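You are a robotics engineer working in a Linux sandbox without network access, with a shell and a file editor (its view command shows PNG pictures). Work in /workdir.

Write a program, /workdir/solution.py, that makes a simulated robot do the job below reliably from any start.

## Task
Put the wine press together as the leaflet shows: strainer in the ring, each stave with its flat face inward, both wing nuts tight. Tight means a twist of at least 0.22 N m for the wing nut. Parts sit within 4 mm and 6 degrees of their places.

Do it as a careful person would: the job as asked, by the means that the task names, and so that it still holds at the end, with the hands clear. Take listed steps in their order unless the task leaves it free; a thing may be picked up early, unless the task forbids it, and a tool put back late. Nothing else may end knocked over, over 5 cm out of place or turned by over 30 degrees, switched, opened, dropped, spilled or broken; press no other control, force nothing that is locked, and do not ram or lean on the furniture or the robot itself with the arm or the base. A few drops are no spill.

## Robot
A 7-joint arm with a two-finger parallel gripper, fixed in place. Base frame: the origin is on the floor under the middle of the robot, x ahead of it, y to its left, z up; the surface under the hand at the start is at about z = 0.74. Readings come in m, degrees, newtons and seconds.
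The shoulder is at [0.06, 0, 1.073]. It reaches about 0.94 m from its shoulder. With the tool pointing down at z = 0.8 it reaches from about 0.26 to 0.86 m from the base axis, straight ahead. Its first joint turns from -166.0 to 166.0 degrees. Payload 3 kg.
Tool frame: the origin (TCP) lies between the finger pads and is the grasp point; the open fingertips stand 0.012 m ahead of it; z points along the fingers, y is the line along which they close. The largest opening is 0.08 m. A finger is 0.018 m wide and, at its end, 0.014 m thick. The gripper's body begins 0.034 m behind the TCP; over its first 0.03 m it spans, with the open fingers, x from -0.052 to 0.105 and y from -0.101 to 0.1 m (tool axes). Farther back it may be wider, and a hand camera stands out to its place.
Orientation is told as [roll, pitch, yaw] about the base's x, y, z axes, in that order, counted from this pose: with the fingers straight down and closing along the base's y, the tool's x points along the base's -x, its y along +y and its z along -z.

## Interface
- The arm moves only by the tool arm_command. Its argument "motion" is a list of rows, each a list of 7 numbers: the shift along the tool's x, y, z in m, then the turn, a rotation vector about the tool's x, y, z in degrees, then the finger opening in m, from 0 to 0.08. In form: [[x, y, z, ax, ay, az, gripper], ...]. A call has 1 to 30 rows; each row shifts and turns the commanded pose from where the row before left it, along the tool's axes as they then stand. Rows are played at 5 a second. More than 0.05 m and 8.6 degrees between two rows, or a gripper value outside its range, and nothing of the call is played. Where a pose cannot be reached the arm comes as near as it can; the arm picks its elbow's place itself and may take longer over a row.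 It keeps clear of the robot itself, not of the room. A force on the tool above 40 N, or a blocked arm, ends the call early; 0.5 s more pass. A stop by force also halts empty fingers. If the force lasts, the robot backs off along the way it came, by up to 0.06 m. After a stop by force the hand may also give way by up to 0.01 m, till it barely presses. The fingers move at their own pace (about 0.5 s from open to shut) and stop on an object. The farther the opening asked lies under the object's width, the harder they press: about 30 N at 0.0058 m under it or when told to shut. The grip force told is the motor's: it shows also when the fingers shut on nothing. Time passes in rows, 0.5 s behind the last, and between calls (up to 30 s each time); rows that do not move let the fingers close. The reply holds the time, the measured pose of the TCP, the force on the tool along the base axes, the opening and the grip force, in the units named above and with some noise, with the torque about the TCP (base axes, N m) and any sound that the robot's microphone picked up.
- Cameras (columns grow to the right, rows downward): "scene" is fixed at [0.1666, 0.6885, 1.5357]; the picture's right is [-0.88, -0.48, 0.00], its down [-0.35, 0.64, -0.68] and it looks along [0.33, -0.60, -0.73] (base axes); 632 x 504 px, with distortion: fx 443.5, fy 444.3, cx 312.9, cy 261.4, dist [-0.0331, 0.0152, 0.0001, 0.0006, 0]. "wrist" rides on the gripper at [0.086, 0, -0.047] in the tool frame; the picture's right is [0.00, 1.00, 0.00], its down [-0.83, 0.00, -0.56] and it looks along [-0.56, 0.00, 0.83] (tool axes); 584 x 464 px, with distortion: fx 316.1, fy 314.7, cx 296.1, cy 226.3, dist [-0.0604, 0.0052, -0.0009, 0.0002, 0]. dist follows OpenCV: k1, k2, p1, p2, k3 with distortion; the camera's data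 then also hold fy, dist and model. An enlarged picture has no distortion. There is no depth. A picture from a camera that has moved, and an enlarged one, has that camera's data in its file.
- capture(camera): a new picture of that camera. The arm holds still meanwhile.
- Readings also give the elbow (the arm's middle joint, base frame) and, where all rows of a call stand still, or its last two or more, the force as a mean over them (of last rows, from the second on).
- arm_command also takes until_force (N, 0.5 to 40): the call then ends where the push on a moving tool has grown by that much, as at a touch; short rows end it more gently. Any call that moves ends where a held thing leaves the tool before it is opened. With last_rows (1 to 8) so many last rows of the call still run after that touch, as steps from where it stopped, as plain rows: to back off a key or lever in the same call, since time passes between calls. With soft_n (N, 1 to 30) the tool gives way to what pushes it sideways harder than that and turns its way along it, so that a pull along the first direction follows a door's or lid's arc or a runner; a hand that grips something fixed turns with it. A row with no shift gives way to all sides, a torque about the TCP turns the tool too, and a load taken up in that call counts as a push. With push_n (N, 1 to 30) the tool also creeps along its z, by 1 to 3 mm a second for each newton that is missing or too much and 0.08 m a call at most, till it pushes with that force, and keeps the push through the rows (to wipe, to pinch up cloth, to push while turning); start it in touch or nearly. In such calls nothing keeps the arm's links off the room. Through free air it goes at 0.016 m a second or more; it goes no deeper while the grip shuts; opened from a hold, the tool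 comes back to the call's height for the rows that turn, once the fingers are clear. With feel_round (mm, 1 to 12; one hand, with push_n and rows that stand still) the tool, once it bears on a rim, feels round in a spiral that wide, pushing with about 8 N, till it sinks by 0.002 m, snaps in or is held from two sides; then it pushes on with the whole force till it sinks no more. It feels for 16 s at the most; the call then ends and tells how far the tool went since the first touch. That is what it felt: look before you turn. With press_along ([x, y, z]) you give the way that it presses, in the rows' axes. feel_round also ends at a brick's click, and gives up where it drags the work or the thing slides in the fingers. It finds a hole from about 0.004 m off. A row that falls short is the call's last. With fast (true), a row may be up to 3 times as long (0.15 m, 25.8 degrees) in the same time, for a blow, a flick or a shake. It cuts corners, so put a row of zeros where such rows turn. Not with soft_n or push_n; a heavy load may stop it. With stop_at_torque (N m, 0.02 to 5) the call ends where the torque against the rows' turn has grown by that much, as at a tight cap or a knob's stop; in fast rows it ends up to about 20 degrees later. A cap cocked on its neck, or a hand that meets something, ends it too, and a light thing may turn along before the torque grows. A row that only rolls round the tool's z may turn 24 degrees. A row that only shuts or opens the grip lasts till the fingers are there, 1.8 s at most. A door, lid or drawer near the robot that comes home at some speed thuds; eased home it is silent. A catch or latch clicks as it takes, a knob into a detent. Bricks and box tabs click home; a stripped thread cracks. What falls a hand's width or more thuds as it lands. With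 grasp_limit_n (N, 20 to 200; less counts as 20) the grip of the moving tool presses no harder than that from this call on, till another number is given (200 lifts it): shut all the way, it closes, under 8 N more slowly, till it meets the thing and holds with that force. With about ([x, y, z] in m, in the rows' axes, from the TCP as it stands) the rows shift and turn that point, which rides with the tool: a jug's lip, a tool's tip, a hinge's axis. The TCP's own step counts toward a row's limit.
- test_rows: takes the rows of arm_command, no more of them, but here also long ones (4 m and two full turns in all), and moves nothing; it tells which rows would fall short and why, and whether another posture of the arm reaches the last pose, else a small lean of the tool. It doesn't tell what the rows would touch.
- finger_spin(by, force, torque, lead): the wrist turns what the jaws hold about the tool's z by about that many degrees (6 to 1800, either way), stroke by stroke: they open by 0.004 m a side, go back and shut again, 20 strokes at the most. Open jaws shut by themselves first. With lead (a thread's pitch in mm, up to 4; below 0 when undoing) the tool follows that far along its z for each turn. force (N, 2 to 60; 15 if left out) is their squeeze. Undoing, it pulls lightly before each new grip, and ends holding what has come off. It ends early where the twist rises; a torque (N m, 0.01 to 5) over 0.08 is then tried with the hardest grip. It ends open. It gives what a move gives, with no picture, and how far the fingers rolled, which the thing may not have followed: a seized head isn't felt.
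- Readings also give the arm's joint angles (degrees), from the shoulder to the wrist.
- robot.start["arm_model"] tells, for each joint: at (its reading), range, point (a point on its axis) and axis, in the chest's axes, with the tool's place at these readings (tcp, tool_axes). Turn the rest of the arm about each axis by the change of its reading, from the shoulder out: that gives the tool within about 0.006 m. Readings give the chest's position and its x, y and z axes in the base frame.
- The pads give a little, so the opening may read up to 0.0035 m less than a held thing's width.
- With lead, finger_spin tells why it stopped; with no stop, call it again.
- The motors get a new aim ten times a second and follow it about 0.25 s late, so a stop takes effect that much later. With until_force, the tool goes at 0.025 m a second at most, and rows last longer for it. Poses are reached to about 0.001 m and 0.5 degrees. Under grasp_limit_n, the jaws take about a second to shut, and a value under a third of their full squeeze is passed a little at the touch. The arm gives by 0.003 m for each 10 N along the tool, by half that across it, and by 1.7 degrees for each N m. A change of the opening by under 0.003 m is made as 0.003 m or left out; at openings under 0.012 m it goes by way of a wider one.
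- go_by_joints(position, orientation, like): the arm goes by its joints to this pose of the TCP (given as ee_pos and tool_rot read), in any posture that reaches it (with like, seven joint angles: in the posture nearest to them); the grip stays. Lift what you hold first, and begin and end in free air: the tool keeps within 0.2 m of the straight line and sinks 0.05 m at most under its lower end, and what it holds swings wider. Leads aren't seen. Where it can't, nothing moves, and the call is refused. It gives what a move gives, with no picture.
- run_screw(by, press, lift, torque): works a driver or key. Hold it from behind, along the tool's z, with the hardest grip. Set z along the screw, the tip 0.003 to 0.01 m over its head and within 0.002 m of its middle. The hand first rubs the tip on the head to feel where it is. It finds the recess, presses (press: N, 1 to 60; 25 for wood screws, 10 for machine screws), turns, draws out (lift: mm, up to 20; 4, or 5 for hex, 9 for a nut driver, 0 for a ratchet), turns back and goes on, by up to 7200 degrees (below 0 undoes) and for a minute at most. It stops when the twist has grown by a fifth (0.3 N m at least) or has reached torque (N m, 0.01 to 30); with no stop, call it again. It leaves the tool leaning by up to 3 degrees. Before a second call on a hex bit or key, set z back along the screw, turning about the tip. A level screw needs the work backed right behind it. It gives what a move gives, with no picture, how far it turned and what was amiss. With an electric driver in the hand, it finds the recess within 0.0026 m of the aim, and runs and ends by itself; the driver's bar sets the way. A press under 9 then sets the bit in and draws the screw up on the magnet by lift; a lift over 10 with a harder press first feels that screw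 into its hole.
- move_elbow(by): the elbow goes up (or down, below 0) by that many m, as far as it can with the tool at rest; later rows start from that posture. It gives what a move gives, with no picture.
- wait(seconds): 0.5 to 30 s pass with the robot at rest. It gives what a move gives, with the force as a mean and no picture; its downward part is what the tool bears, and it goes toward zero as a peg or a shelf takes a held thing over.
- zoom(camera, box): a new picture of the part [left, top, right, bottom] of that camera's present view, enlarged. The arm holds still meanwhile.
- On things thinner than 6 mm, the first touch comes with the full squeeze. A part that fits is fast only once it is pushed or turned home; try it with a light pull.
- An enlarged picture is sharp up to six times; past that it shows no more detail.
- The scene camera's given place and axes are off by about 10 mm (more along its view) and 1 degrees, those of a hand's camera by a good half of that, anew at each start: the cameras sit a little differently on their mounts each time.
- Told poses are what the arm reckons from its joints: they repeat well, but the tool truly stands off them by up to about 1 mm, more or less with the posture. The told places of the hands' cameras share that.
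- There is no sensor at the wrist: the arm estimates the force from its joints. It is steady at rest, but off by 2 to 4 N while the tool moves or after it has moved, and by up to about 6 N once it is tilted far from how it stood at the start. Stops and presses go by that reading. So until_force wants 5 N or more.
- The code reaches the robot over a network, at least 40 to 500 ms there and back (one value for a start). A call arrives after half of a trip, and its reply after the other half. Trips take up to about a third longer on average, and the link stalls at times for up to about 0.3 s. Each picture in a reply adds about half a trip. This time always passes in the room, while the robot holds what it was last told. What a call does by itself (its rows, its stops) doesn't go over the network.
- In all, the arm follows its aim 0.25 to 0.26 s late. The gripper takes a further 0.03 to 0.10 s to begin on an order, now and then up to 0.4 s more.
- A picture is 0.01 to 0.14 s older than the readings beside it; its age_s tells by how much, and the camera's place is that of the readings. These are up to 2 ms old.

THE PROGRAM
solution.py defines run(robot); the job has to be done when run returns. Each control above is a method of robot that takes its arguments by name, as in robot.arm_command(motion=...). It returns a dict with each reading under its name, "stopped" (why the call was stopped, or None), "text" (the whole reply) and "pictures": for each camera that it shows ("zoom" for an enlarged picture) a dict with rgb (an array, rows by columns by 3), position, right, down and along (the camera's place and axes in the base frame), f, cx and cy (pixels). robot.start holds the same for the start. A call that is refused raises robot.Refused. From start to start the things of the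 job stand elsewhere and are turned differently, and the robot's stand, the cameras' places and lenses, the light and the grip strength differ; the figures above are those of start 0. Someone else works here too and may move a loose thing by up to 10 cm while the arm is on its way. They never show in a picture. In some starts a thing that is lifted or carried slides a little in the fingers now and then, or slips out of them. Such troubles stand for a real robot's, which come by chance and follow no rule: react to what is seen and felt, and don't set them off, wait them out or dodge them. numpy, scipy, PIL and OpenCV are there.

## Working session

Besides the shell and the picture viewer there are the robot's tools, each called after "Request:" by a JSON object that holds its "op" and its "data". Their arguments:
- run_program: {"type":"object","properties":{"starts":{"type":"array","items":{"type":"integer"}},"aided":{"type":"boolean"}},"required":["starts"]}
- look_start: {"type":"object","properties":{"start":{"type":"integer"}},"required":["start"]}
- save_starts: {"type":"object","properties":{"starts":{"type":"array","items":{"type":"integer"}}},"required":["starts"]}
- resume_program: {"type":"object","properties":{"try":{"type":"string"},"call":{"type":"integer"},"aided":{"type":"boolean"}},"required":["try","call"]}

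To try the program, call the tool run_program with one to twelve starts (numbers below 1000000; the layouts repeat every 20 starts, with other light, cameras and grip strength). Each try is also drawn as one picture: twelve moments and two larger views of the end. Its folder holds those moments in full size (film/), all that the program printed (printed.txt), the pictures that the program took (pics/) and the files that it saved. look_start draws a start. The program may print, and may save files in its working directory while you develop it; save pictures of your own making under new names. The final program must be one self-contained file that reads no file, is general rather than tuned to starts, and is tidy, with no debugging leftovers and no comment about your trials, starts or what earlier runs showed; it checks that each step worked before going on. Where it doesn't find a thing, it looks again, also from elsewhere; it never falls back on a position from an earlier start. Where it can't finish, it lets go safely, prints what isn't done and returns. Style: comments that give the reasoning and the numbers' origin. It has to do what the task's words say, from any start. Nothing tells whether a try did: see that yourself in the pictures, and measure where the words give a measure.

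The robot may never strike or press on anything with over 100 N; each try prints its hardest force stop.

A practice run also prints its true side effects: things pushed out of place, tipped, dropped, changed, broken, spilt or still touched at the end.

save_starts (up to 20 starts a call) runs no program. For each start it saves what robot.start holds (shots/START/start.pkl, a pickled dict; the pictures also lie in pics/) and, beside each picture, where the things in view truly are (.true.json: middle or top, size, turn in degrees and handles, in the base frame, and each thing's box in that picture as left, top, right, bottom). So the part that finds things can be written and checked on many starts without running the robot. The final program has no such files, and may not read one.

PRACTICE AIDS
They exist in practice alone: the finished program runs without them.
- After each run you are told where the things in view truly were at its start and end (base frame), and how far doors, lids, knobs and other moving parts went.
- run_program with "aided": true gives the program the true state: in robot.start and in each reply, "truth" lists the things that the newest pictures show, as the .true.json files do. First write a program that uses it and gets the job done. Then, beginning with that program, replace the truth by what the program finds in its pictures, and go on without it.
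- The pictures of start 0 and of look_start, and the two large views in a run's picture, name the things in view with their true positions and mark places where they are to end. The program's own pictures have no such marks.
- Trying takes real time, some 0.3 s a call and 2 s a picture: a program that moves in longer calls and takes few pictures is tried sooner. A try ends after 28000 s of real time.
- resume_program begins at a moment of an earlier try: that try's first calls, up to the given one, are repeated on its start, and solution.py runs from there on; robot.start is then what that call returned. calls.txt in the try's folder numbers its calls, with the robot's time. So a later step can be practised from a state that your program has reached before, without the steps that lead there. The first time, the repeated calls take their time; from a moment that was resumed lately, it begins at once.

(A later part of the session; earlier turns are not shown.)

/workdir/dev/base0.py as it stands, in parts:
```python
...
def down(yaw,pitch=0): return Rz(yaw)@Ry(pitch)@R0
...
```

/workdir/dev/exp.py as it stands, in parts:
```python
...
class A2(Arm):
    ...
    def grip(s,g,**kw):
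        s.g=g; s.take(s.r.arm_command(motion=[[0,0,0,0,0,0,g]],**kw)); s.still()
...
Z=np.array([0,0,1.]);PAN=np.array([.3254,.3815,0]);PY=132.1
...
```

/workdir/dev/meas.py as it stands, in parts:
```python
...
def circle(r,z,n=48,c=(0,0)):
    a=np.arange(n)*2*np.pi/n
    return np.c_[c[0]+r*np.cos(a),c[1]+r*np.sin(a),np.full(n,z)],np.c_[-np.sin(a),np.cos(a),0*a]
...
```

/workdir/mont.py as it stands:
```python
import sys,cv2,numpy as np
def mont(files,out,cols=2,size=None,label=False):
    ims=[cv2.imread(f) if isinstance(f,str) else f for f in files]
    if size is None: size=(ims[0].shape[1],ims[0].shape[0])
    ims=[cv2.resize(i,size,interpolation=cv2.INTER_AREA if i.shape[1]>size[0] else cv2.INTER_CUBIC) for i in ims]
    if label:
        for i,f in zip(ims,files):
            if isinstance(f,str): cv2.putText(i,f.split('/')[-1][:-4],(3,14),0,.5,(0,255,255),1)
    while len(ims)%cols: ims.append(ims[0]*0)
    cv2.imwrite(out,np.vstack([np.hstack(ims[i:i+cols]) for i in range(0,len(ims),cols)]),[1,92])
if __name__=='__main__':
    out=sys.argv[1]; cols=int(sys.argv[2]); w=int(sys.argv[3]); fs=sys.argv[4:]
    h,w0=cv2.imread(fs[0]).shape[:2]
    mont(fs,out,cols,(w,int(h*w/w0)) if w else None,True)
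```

View /workdir/v/a.jpg

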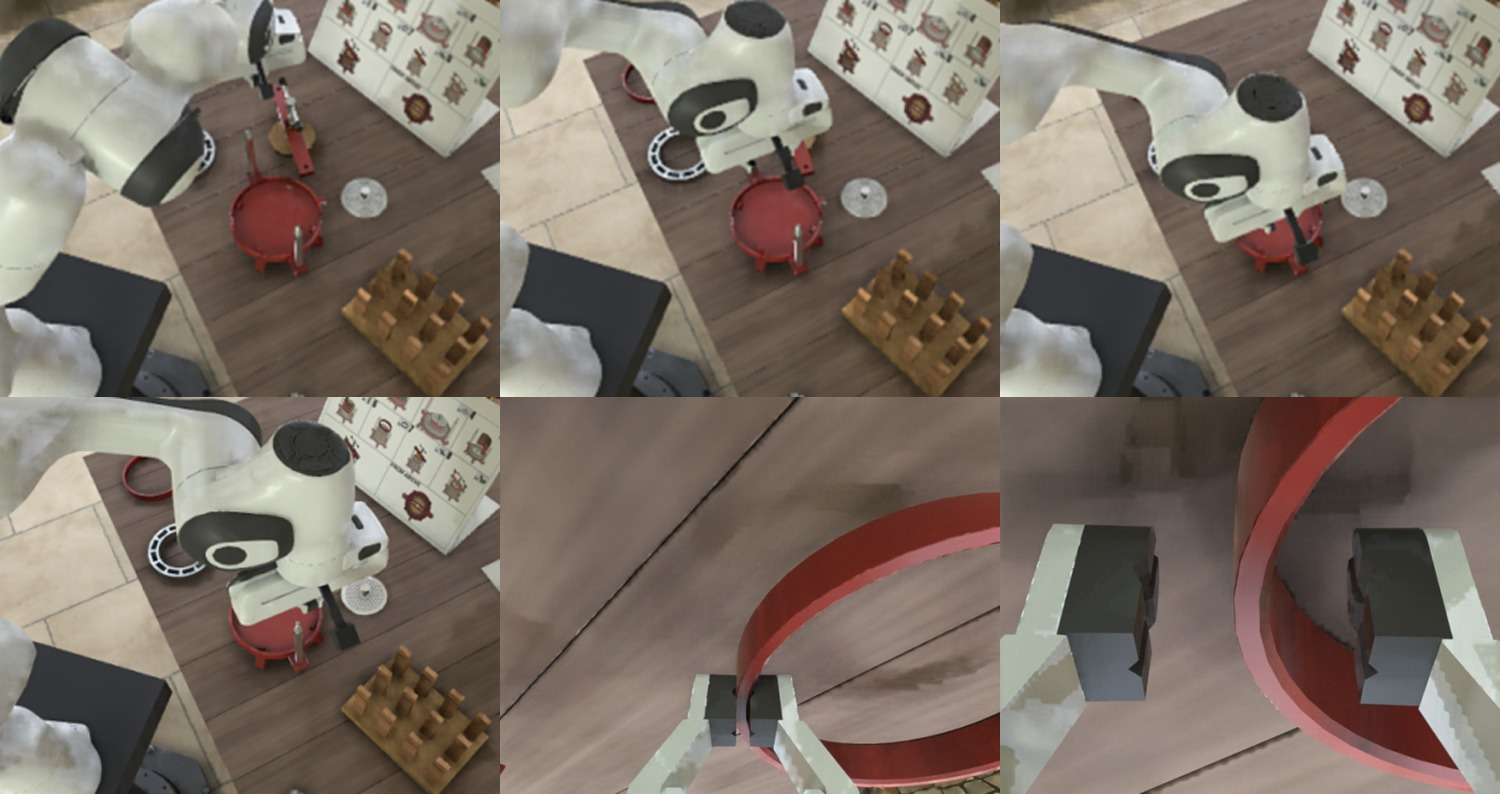

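```bash
mkdir -p /workdir/src; cd /workdir/src; cat > a_geometry.py <<'E'
"""Assemble the wine press as its leaflet shows.

Order of the leaflet: ring into the pan, strainer into the ring, twice six staves,
hoop, crossbar, two wing nuts.

Every part is found by its colour and outline in a picture laid flat on the table, and
then measured by fitting a model of its edges to an enlarged wrist picture.  The same
fit tells how a part hangs in the fingers and whether it sits in its place afterwards.

Lengths are in metres and angles in degrees.  Poses are 4 x 4 matrices.  The sizes of the
parts were measured in enlarged pictures, those of the hand come from the robot's data.
"""
import itertools

import cv2
import numpy as np
from scipy.optimize import least_squares
from scipy.spatial.transform import Rotation

# ---------------------------------------------------------------------------- poses

UP = np.array([0.0, 0.0, 1.0])


def shift(x=0.0, y=0.0, z=0.0):
    T = np.eye(4)
    T[:3, 3] = x, y, z
    return T


def turn(x=0.0, y=0.0, z=0.0):
    """Rotation by a rotation vector."""
    T = np.eye(4)
    T[:3, :3] = Rotation.from_rotvec([x, y, z], degrees=True).as_matrix()
    return T


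def step(d):
    """Six numbers, a shift and a rotation vector, as a pose."""
    return shift(*d[:3]) @ turn(*d[3:6])


def as_step(T):
    return np.r_[T[:3, 3], Rotation.from_matrix(T[:3, :3]).as_rotvec(degrees=True)]


def inv(T):
    return np.linalg.inv(T)


def apply(T, points):
    return np.asarray(points) @ T[:3, :3].T + T[:3, 3]


def at(T):
    return T[:3, 3].copy()


def norm(v):
    return np.linalg.norm(v, axis=-1)


def bearing(v):
    return np.degrees(np.arctan2(v[1], v[0]))


def yaw_of(T):
    return bearing(T[:3, 0])


def lean_of(T):
    return np.degrees(np.arccos(np.clip(T[2, 2], -1, 1)))


def wrap(angle, period=360.0):
    return (angle + period / 2) % period - period / 2


def level(position, yaw=0.0):
    return shift(*position) @ turn(z=yaw)


def hand_down(position, yaw, pitch=0.0):
    """Tool pose with the fingers down.  The camera is on the side opposite to yaw; a
    positive pitch lifts it, and at 34 degrees it looks straight down."""
    return level(position, yaw) @ turn(y=pitch) @ turn(y=180)


# --------------------------------------------------------------------------- shapes

SKIN = 0.0002   # solids shrink by this in sight tests, so that they do not hide their own edges


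def line_points(a, b, spacing):
    n = max(2, int(norm(b - a) / spacing))
    share = (np.arange(n) + 1) / (n + 1)
    return np.c_[a + np.outer(share, b - a), np.tile((b - a) / norm(b - a), (n, 1))]


class Shape:
    """A profile drawn out along z.  edges says which of its edges show in pictures
    ("all", "top" or None); a shape that is not solid hides nothing."""

    def __init__(self, z0, z1, pose, edges, solid):
        self.z0, self.z1, self.edges, self.solid = z0, z1, edges, solid
        self.pose = np.eye(4) if pose is None else pose

    def heights(self):
        return {"all": (self.z0, self.z1), "top": (self.z1,)}[self.edges]

    def between_ends(self, P, D):
        """The stretch of each ray P + t D, 0 < t < 1, between the shape's two ends."""
        ends = (np.array([[self.z0 + SKIN], [self.z1 - SKIN]]) - P[:, 2]) / (D[:, 2] + 1e-12)
        return np.maximum(ends.min(0), 0), np.minimum(ends.max(0), 1)

    def distance(self, P):
        """Signed distance of points; beside corners it errs on the small side."""
        side = self.profile_distance(P[..., :2])
        end = np.maximum(self.z0 - P[..., 2], P[..., 2] - self.z1)
        return np.hypot(np.maximum(side, 0), np.maximum(end, 0)) + np.minimum(np.maximum(side, end), 0)


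class Prism(Shape):
    """Corners run anticlockwise; a solid prism has to be convex."""

    def __init__(self, corners, z0, z1, pose=None, edges="all", solid=True):
        super().__init__(z0, z1, pose, edges, solid)
        self.corners = np.array(corners, float)
        sides = np.roll(self.corners, -1, 0) - self.corners
        self.normals = sides[:, ::-1] * [1, -1] / norm(sides)[:, None]
        self.offsets = (self.normals * self.corners).sum(1)

    def profile_distance(self, xy):
        return (xy @ self.normals.T - self.offsets).max(-1)

    def blocks(self, P, D):
        first, last = self.between_ends(P, D)
        rate = D[:, :2] @ self.normals.T + 1e-12
        cross = (self.offsets - SKIN - P[:, :2] @ self.normals.T) / rate
        return (np.maximum(first, np.where(rate < 0, cross, 0).max(1))
                < np.minimum(last, np.where(rate > 0, cross, 1).min(1)))

    def outline(self, eye, spacing):
        lines = []
        for a, b in zip(self.corners, np.roll(self.corners, -1, 0)):
            lines += [(np.r_[a, z], np.r_[b, z]) for z in self.heights()]
            if self.edges == "all":
                lines.append((np.r_[a, self.z0], np.r_[a, self.z1]))
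        return np.vstack([line_points(a, b, spacing) for a, b in lines])


class Tube(Shape):
    def __init__(self, inner, outer, z0, z1, pose=None, edges="all", solid=True):
        super().__init__(z0, z1, pose, edges, solid)
        self.inner, self.outer = inner, outer

    def profile_distance(self, xy):
        r = norm(xy)
        return np.maximum(r - self.outer, self.inner - r) if self.inner else r - self.outer

    def blocks(self, P, D):
        first, last = self.between_ends(P, D)
        speed = (D[:, :2] ** 2).sum(1) + 1e-12
        nearest = np.clip(-(P[:, :2] * D[:, :2]).sum(1) / speed, first, last)
        r_first, r_near, r_last = (norm(P[:, :2] + t[:, None] * D[:, :2]) for t in (first, nearest, last))
        return (first < last) & (r_near < self.outer - SKIN) & (np.maximum(r_first, r_last) > self.inner + SKIN)

    def outline(self, eye, spacing):
        rows = []
        for r, z in itertools.product([r for r in (self.inner, self.outer) if r], self.heights()):
            a = np.linspace(0, 2 * np.pi, max(12, int(2 * np.pi * r / spacing)), endpoint=False)
            rows.append(np.c_[r * np.cos(a), r * np.sin(a), z + 0 * a, -np.sin(a), np.cos(a), 0 * a])
        if self.edges == "all" and norm(eye[:2]) > 1.5 * self.outer:
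            for side in (-1, 1):   # the two lines where the sight grazes the mantle
                a = np.arctan2(eye[1], eye[0]) + side * np.arccos(self.outer / norm(eye[:2]))
                xy = self.outer * np.array([np.cos(a), np.sin(a)])
                rows.append(line_points(np.r_[xy, self.z0], np.r_[xy, self.z1], spacing))
        return np.vstack(rows)


def box(x0, x1, y0, y1, z0, z1, **options):
    return Prism([(x0, y0), (x1, y0), (x1, y1), (x0, y1)], z0, z1, **options)


def place(shapes, pose):
    """A body: a list of (shape, the shape's pose)."""
    return [(shape, pose @ shape.pose) for shape in shapes]


def moved(body, T):
    return [(shape, T @ pose) for shape, pose in body]


def hidden(points, eye, body):
    out = np.zeros(len(points), bool)
    for shape, pose in body:
        if shape.solid:
            back = inv(pose)
            P = apply(back, points)
            out |= shape.blocks(P, apply(back, eye) - P)
    return out


def distance(points, body):
    return np.min([shape.distance(apply(inv(pose), points)) for shape, pose in body if shape.solid], axis=0)


# ---------------------------------------------------------------------------- parts
# A part's origin is the middle of its underside, with z up as it sits in the press.

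SIDEWAYS = turn(x=90)   # for profiles drawn in x and z

# Pan: x runs through the posts, and the spout is at -y.
PAN_FLOOR, PAN_RIM, POST_X, POST_SHOULDER, STUD_TOP = 0.045, 0.058, 0.104, 0.172, 0.196
SPOUT = (0.0, -0.092, 0.045)
PAN = [Tube(0.076, 0.082, 0.036, PAN_RIM, edges="top"), Tube(0, 0.08, 0.0, PAN_FLOOR, edges=None),
       box(-0.006, 0.006, -0.107, -0.08, 0.025, 0.05, edges=None)]
for half in (turn(), turn(z=180)):
    PAN += [box(0.078, 0.117, -0.0125, 0.0125, 0.036, 0.0485, pose=half, edges="top"),
            Tube(0, 0.007, 0.047, POST_SHOULDER, pose=half @ shift(POST_X)),
            Tube(0, 0.004, POST_SHOULDER - 0.001, STUD_TOP - 0.001, pose=half @ shift(POST_X), edges=None),
            Tube(0, 0.003, POST_SHOULDER, STUD_TOP, pose=half @ shift(POST_X), edges="top")]
    PAN += [box(0.06, 0.1, -0.008, 0.008, 0, 0.036, pose=half @ turn(z=a), edges=None) for a in (45, 135)]

# Ring: twelve slots, the first on x.  Of bright metal only the top face shows, since the
# sides mirror the table.
RING_IN, RING_OUT, RING_HEIGHT, SLOT_RADIUS, SLOT_FLOOR = 0.0473, 0.068, 0.02, 0.057, 0.004
SLOTS = [turn(z=30 * k) @ shift(SLOT_RADIUS, 0, SLOT_FLOOR) for k in range(12)]
RING = [Tube(RING_IN, RING_OUT, 0, RING_HEIGHT, edges="top")]
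RING += [box(-0.00516, 0.00516, -0.01216, 0.01216, 0, RING_HEIGHT - SLOT_FLOOR, pose=slot, edges="top", solid=False)
         for slot in SLOTS]

KNOB_TOP = 0.032
STRAINER = [Tube(0, 0.0463, 0, 0.004, edges="top"), Tube(0, 0.0045, 0.003, 0.019, edges=None),
            Tube(0, 0.009, 0.018, KNOB_TOP, edges="top")]

# Stave: the flat face is at -x; the other face is stepped back at both ends.
STAVE_LENGTH, TENON, HOOP_STEP = 0.105, 0.016, 0.0904
STAVE = [box(-0.005, 0.005, -0.0119, 0.0119, 0, STAVE_LENGTH, edges=None),
         box(0, 0.008, -0.0119, 0.0119, TENON, HOOP_STEP, edges=None),
         Prism([(-0.005, 0), (0.005, 0), (0.005, TENON), (0.008, TENON), (0.008, HOOP_STEP), (0.005, HOOP_STEP),
                (0.005, STAVE_LENGTH), (-0.005, STAVE_LENGTH)], -0.0119, 0.0119, pose=SIDEWAYS, solid=False)]

RACK_TOP = 0.022
RACK_HOLES = [shift(0.052 * (i - 1), 0.056 * (j - 1.5), 0.006) for i in range(3) for j in range(4)]
RACK = [box(-0.075, 0.075, -0.108, 0.108, 0, RACK_TOP)]
RACK += [box(-0.0055, 0.0055, -0.0125, 0.0125, 0, RACK_TOP - 0.006, pose=hole, edges="top", solid=False)
         for hole in RACK_HOLES]

HOOP_IN, HOOP_OUT, HOOP_HEIGHT = 0.0633, 0.0684, 0.018
HOOP = [Tube(HOOP_IN, HOOP_OUT, 0, HOOP_HEIGHT)]

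# Crossbar with its pressing plate, spindle and handle; the bar and the handle run along x.
BAR_BOTTOM, BAR_TOP, HANDLE_HEIGHT = 0.032, 0.046, 0.118
ALONG_HANDLE = shift(z=HANDLE_HEIGHT) @ turn(y=90)
CROSSBAR = [box(-0.118, 0.118, -0.015, 0.015, BAR_BOTTOM, BAR_TOP), Tube(0, 0.049, 0, 0.011, edges="top"),
            Tube(0, 0.012, 0.01, 0.058, edges=None), Tube(0, 0.006, 0.05, 0.11, edges=None),
            Tube(0, 0.01, 0.106, 0.126, edges="top"), Tube(0, 0.004, -0.05, 0.05, pose=ALONG_HANDLE, edges=None),
            Tube(0, 0.007, 0.047, 0.065, pose=ALONG_HANDLE), Tube(0, 0.007, -0.065, -0.047, pose=ALONG_HANDLE)]
CROSSBAR += [Tube(0, 0.0048, 0, BAR_TOP, pose=shift(x), edges="top", solid=False) for x in (-POST_X, POST_X)]

# Wing nut: the wings lie in x and z.  Their outer edges are parallel, which makes a grip.
HUB_RADIUS, HUB_HEIGHT, WING_REACH, WING_MIDDLE, WING_HALF = 0.0096, 0.012, 0.0228, 0.018, 0.0022
WING = [(0.008, 0.002), (0.0139, 0.004), (0.0229, 0.0142), (0.0227, 0.0216), (0.019, 0.0249), (0.012, 0.0219),
        (0.008, 0.012)]
NUT = [Tube(0.004, HUB_RADIUS, 0, HUB_HEIGHT)]
NUT += [Prism(WING, -WING_HALF, WING_HALF, pose=half @ SIDEWAYS) for half in (turn(), turn(z=180))]


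def hand_shapes(opening):
    """The hand in tool axes: fingers, body, the housing at -x, the camera, the wrist."""
    shapes = []
    for half in (turn(), turn(z=180)):
        shapes += [box(-0.009, 0.009, opening / 2, opening / 2 + 0.014, -0.008, 0.012, pose=half),
                   box(-0.011, 0.011, opening / 2 + 0.006, opening / 2 + 0.028, -0.036, -0.007, pose=half)]
    return shapes + [box(-0.024, 0.024, -0.101, 0.101, -0.105, -0.034),
                     box(-0.052, -0.024, -0.025, 0.025, -0.07, -0.034),
                     box(0.07, 0.105, -0.02, 0.02, -0.07, -0.034), box(0.02, 0.08, -0.008, 0.008, -0.09, -0.055),
                     Tube(0, 0.05, -0.26, -0.1)]
E
cat > b_vision.py <<'E'


# --------------------------------------------------------------------------- vision

class Picture:
    """A picture with its camera's pose.  correction is what the calibration found wrong
    with the told camera: a step in its own axes and a factor on the focal length."""

    def __init__(self, data, correction=None):
        u, _, v = np.linalg.svd(np.column_stack([data["right"], data["down"], data["along"]]))
        self.told = shift(*data["position"])
        self.told[:3, :3] = u @ v
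        self.told_focal = np.array([data["f"], data.get("fy", data["f"])])
        self.centre = np.array([data["cx"], data["cy"]])
        self.dist = data.get("dist")
        self.size = np.array(data["rgb"].shape[1::-1])
        # Logarithms make steps of colour independent of the exposure; 16 keeps the grain
        # of dark places down.
        self.log = np.log(cv2.GaussianBlur(data["rgb"].astype(np.float32), (0, 0), 0.7) + 16)
        self.screen = []   # the hand, where it stands before the lens
        self.correct(np.zeros(7) if correction is None else correction)

    def correct(self, correction):
        self.pose = self.told @ step(correction)
        self.eye = at(self.pose)
        self.focal = self.told_focal * (1 + correction[6])

    def project(self, points):
        X = (np.asarray(points) - self.eye) @ self.pose[:3, :3]
        x = X[..., :2] / np.maximum(X[..., 2:], 1e-3)
        if self.dist is not None:
            k1, k2, p1, p2, _ = self.dist
            u, v = x[..., :1], x[..., 1:]
            r = np.minimum(u * u + v * v, 2.0)   # the polynomial is void outside the picture
            x = x * (1 + k1 * r + k2 * r * r) + np.concatenate(
                [2 * p1 * u * v + p2 * (r + 2 * u * u), p1 * (r + 2 * v * v) + 2 * p2 * u * v], -1).clip(-0.01, 0.01)
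        return x * self.focal + self.centre

    def inside(self, pixels, margin=2):
        return np.all((pixels > margin) & (pixels < self.size - 1 - margin), axis=-1)

    def sample(self, pixels):
        grid = np.clip(pixels, -10, 5000).astype(np.float32)
        return cv2.remap(self.log, grid[..., 0], grid[..., 1], cv2.INTER_LINEAR, borderMode=cv2.BORDER_REPLICATE)

    def pixel_size(self, point):
        return norm(point - self.eye) / self.focal[0]


def chroma(log):
    """Red over green and green over blue."""
    return np.stack([log[..., 0] - log[..., 1], log[..., 1] - log[..., 2]], -1)


def material(name, tint):
    """How much a chroma, counted from the table's, is that of a material (0 to 1).  The red
    paint lies near (0.7, -0.1), oak and the rack near (0.1, 0.35), steel near (-0.17, -0.05)."""
    red, yellow = tint[..., 0], tint[..., 1]
    if name == "red":
        return np.clip((red - yellow - 0.15) / 0.2, 0, 1)
    if name == "wood":
        return np.clip((yellow - 0.1) / 0.12, 0, 1) * np.clip((0.5 - red) / 0.15, 0, 1)
    return np.clip((-red - 0.04) / 0.07, 0, 1) * np.clip((0.16 - yellow) / 0.08, 0, 1)


def flat_view(picture, centre, reach, cell):
    """The chroma on a level square round centre, where it is seen, and the cells' places."""
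    span = np.arange(-int(reach / cell), int(reach / cell) + 1) * cell
    points = np.stack([*np.meshgrid(span, span), np.zeros((len(span),) * 2)], -1) + centre
    pixels = picture.project(points)
    seen = picture.inside(pixels)
    if picture.screen:
        seen[seen] = ~hidden(points[seen], picture.eye, picture.screen)
    return chroma(picture.sample(pixels)), seen, points


class Stencil:
    """What a thing looks like from above: its material inside the section at this height,
    and none in a band round it.  period is the turn after which the section repeats."""

    def __init__(self, body, height, colour, period, reach, gap=0.006, cell=0.002):
        self.height, self.colour, self.cell, self.reach = height, colour, cell, reach
        self.yaws = np.arange(0, period, np.degrees(3 * cell / reach)) if period else [0.0]
        span = np.arange(-int(reach / cell), int(reach / cell) + 1) * cell
        grid = np.stack([*np.meshgrid(span, span), np.full((len(span),) * 2, height)], -1)
        self.masks = []
        for yaw in self.yaws:
            d = distance(grid, moved(body, turn(z=yaw)))
            self.masks.append(((d < 0).astype(np.float32), ((d > gap) & (d < 2.5 * gap)).astype(np.float32)))

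    def matches(self, picture, table_chroma, centre, radius, count=3):
        """The best (score, pose) within radius of a point of the table; 1 is a perfect score."""
        colours, seen, points = flat_view(picture, centre + UP * self.height, radius + self.reach, self.cell)
        seen = seen.astype(np.float32)
        found = material(self.colour, colours - table_chroma).astype(np.float32) * seen
        scores = []
        for inner, band in self.masks:
            # What is out of sight counts against the match.
            inside = cv2.filter2D(found, -1, inner / inner.sum())
            around = cv2.filter2D(found + 0.5 * (1 - seen), -1, band / band.sum())
            scores.append(inside - around)
        best, which = np.max(scores, 0), np.argmax(scores, 0)
        best[norm(points[..., :2] - centre[:2]) > radius] = -1
        out = []
        for _ in range(count):
            index = np.unravel_index(best.argmax(), best.shape)
            out.append((best[index], level([*points[index][:2], centre[2]], self.yaws[which[index]])))
            best[norm(points - points[index]) < self.reach] = -1
        return out


class Edges:
    """The edges of a body that a picture should show: points, and their normals in the picture."""

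    def __init__(self, picture, body, others=()):
        self.picture = picture
        spacing = 7 * picture.pixel_size(at(body[0][1]))
        rows = []
        for shape, pose in body:
            if shape.edges:
                local = shape.outline(apply(inv(pose), picture.eye), spacing)
                rows.append(np.c_[apply(pose, local[:, :3]), local[:, 3:] @ pose[:3, :3].T])
        points, tangents = np.hsplit(np.vstack(rows), 2)
        pixels = picture.project(points)
        along = picture.project(points + 1e-4 * tangents) - pixels
        # An edge that points at the camera shows too little of itself.
        keep = picture.inside(pixels, 4) & (norm(along) > 0.25e-4 / picture.pixel_size(points))
        keep[keep] = ~hidden(points[keep], picture.eye, [*body, *others, *picture.screen])
        self.points, self.pixels = points[keep], pixels[keep]
        self.along = along[keep] / norm(along[keep])[:, None]
        self.normals = self.along[:, ::-1] * [1, -1]

    def strengths(self, reach):
        """Offsets along the normals, in half pixels, and the step of colour at each."""
        offsets = np.arange(-2 * int(reach) - 3, 2 * int(reach) + 4) / 2
        across = self.pixels[:, None] + offsets[:, None] * self.normals[:, None]
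        colours = sum(self.picture.sample(across + k * self.along[:, None]) for k in (-2, 0, 2)) / 3
        change = colours[:, 2:] - colours[:, :-2]
        # Shadows change all channels alike, so a change of chroma counts extra.
        return offsets[1:-1], np.hypot(norm(change), 2 * norm(chroma(change)))

    def nearest(self, reach):
        """The offset of the clearest step near each point, and whether there is one."""
        offsets, g = self.strengths(reach)
        peak = (g[:, 1:-1] >= g[:, :-2]) & (g[:, 1:-1] >= g[:, 2:])
        i = np.argmax(np.sqrt(g[:, 1:-1]) * peak * np.exp(-0.5 * (offsets[1:-1] / reach) ** 2), 1) + 1
        k = np.arange(len(g))
        before, top, after = g[k, i - 1], g[k, i], g[k, i + 1]
        fine = np.clip((before - after) / (before - 2 * top + after - 1e-9), -1, 1) / 4
        return offsets[i] + fine, peak[k, i - 1] & (top > FAINTEST_EDGE)

    def slopes(self, frame, spread):
        """How far the points move along their normals for a hundredth of each spread, per spread."""
        columns = []
        for d in np.diag(spread)[spread > 0]:
            there = self.picture.project(apply(frame @ step(d / 100) @ inv(frame), self.points))
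            columns.append(100 * ((there - self.pixels) * self.normals).sum(1))
        return np.column_stack(columns)


FAINTEST_EDGE = 0.04   # change of log colour per pixel; the grain of the wood stays under it


def agreement(picture, body, others=()):
    """The share of a body's visible edges that the picture shows within 0.35 mm or a pixel."""
    edges = Edges(picture, body, others)
    if len(edges.points) < 12:
        return 0.0
    limit = max(1.0, 0.00035 / picture.pixel_size(edges.points[0]))
    offsets, found = edges.nearest(2.5 * limit)
    return float(np.mean(found & (np.abs(offsets) < limit)))


def best_guess(edges, slopes, width):
    """Try a cloud of motions, narrowed round the best again and again, and return the one that
    lays most points on steps of colour."""
    reach = min(60.0, 2 * width * np.percentile(norm(slopes), 90) + 3)
    offsets, g = edges.strengths(reach)
    g = (g / (g + 2 * FAINTEST_EDGE)).astype(np.float32)
    random = np.random.default_rng(0)
    dof, rows = slopes.shape[1], np.arange(len(g))
    parents = np.zeros((1, dof))
    while True:
        blur = 0.2 * width * np.median(norm(slopes))
        cloud = parents[random.integers(len(parents), size=1200)] + width * random.normal(size=(1200, dof))
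        cloud = np.vstack([parents, cloud])
        wide = cv2.dilate(g, np.ones((1, 2 * int(blur) + 1)))
        wide = cv2.GaussianBlur(wide, (0, 1), max(blur, 0.5), sigmaY=0.01)
        index = np.clip(np.rint(2 * (cloud @ slopes.T - offsets[0])), 0, len(offsets) - 1).astype(int)
        score = wide[rows, index].mean(1) - 0.002 * (cloud ** 2).sum(1)
        parents = cloud[np.argsort(-score)[:20]]
        if blur < 0.4:
            return parents[0]
        width *= 0.4


def fit(pictures, body, frame, spread, others=()):
    """The motion that lays a body's edges on the pictures, and the agreement then.

    spread says how far the body may be off: a shift and a turn in the axes of frame, with
    zeros for what is known."""
    spread = np.array(spread, float)
    total = np.zeros(np.count_nonzero(spread))

    def motion():
        d = np.zeros(6)
        d[spread > 0] = total * spread[spread > 0]
        return frame @ step(d) @ inv(frame)

    for width in (1.0, 0.3):
        edges = Edges(pictures[0], moved(body, motion()), others)
        if len(edges.points) < 12:
            return np.eye(4), 0.0
        total = total + best_guess(edges, edges.slopes(frame, spread), width)
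    for reach in (3.0, 2.0, 1.5):
        slopes, offsets = [], []
        for picture in pictures:
            edges = Edges(picture, moved(body, motion()), others)
            if len(edges.points):
                offset, found = edges.nearest(reach)
                slopes.append(edges.slopes(frame, spread)[found])
                offsets.append(offset[found])
        if not slopes:
            return np.eye(4), 0.0
        slopes, offsets, change = np.vstack(slopes), np.concatenate(offsets), np.zeros(len(total))
        for _ in range(5):   # least squares that gives little weight to far points
            weighted = slopes.T / (1 + (3 * (offsets - slopes @ change) / reach) ** 2)
            change = np.linalg.solve(weighted @ slopes + 2 * np.eye(len(total)), weighted @ offsets - 2 * total)
        total = total + change
    return motion(), float(np.mean([agreement(p, moved(body, motion()), others) for p in pictures]))
E
cat > ../dev/lib.py <<'E'
import glob,pickle,json,sys,os
sys.path.insert(0,'/workdir')
from mont import mont
for f in sorted(glob.glob('/workdir/src/[a-y]_*.py')): exec(compile(open(f).read(),f,'exec'))
np.set_printoptions(precision=4,suppress=True,linewidth=200)
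def rgb(pic): return np.clip(np.exp(pic.log)-16,0,255).astype(np.uint8)[:,:,::-1].copy()
def draw(pic,body,others=(),im=None,col=None):
    im=rgb(pic) if im is None else im; e=Edges(pic,body,others)
    if len(e.points)==0: return im
    limit=max(1.0,0.00035/pic.pixel_size(e.points[0]));o,f=e.nearest(2.5*limit)
    for u,ok in zip(e.pixels,f&(abs(o)<limit)): cv2.circle(im,tuple((u*16).astype(int)),18,col or ((0,255,0) if ok else (255,0,255)),-1,cv2.LINE_AA,4)
    return im
def loadpic(path,corr=None):
    d=json.load(open(path[:-4]+'.json'));d['rgb']=cv2.imread(path)[:,:,::-1]; return Picture(d,corr)
E
cat > ../dev/t1.py <<'E'
from lib import *
import time
M=np.r_[-0.0006,-0.0011,0.0006,np.degrees([0.0061,-0.0034,-0.0096]),0]
S=pickle.load(open('../runs/004_start11/shots.pkl','rb'));Z={n:Picture(w,M) for n,p,R,w in S}
T=level([.5229,.2581,.74],-118.8)@inv(RACK_HOLES[-1-0]@shift(z=-.006))
for h in RACK_HOLES:
    if norm(at(level([.5229,.2581,.74],-118.8)@inv(h@shift(z=-.006)))[:2]-[.622,.263])<.01: T=level([.5229,.2581,.74],-118.8)@inv(h@shift(z=-.006))
P=[Z[f'rack{i}_z1.5'] for i in range(3)]
st=sum([place(STAVE,T@h) for h in RACK_HOLES],[])
t=time.time();D,q=fit(P,st,T,[.003,.003,0,0,0,2]);print(q,time.time()-t,as_step(inv(T)@D@T));T=D@T;st=moved(st,D)
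def f(v): return place([box(v[0],v[1],v[2],v[3],0,v[4])],T)
v=np.array([-.075,.075,-.108,.108,.022])
for k in list(range(5))*2:
    c=np.arange(-.012,.012,.0003)*(.4 if k==4 else 1); s=[np.mean([agreement(p,f(v+np.eye(5)[k]*d),st) for p in P]) for d in c]; s=np.convolve(s,[1,2,1],'same'); v[k]+=c[np.argmax(s)]
print(v,max(s)/4)
mont([draw(p,f(v)+st) for p in P],'../v/a.jpg',3)
E
cd ../dev; python3 t1.py
```

```text
0.7010178827652921 0.2877674102783203 [ 0.0002  0.0003  0.      0.      0.     -0.2136]
[-0.0717  0.072  -0.1092  0.1092  0.0213] 0.825503355704698
```

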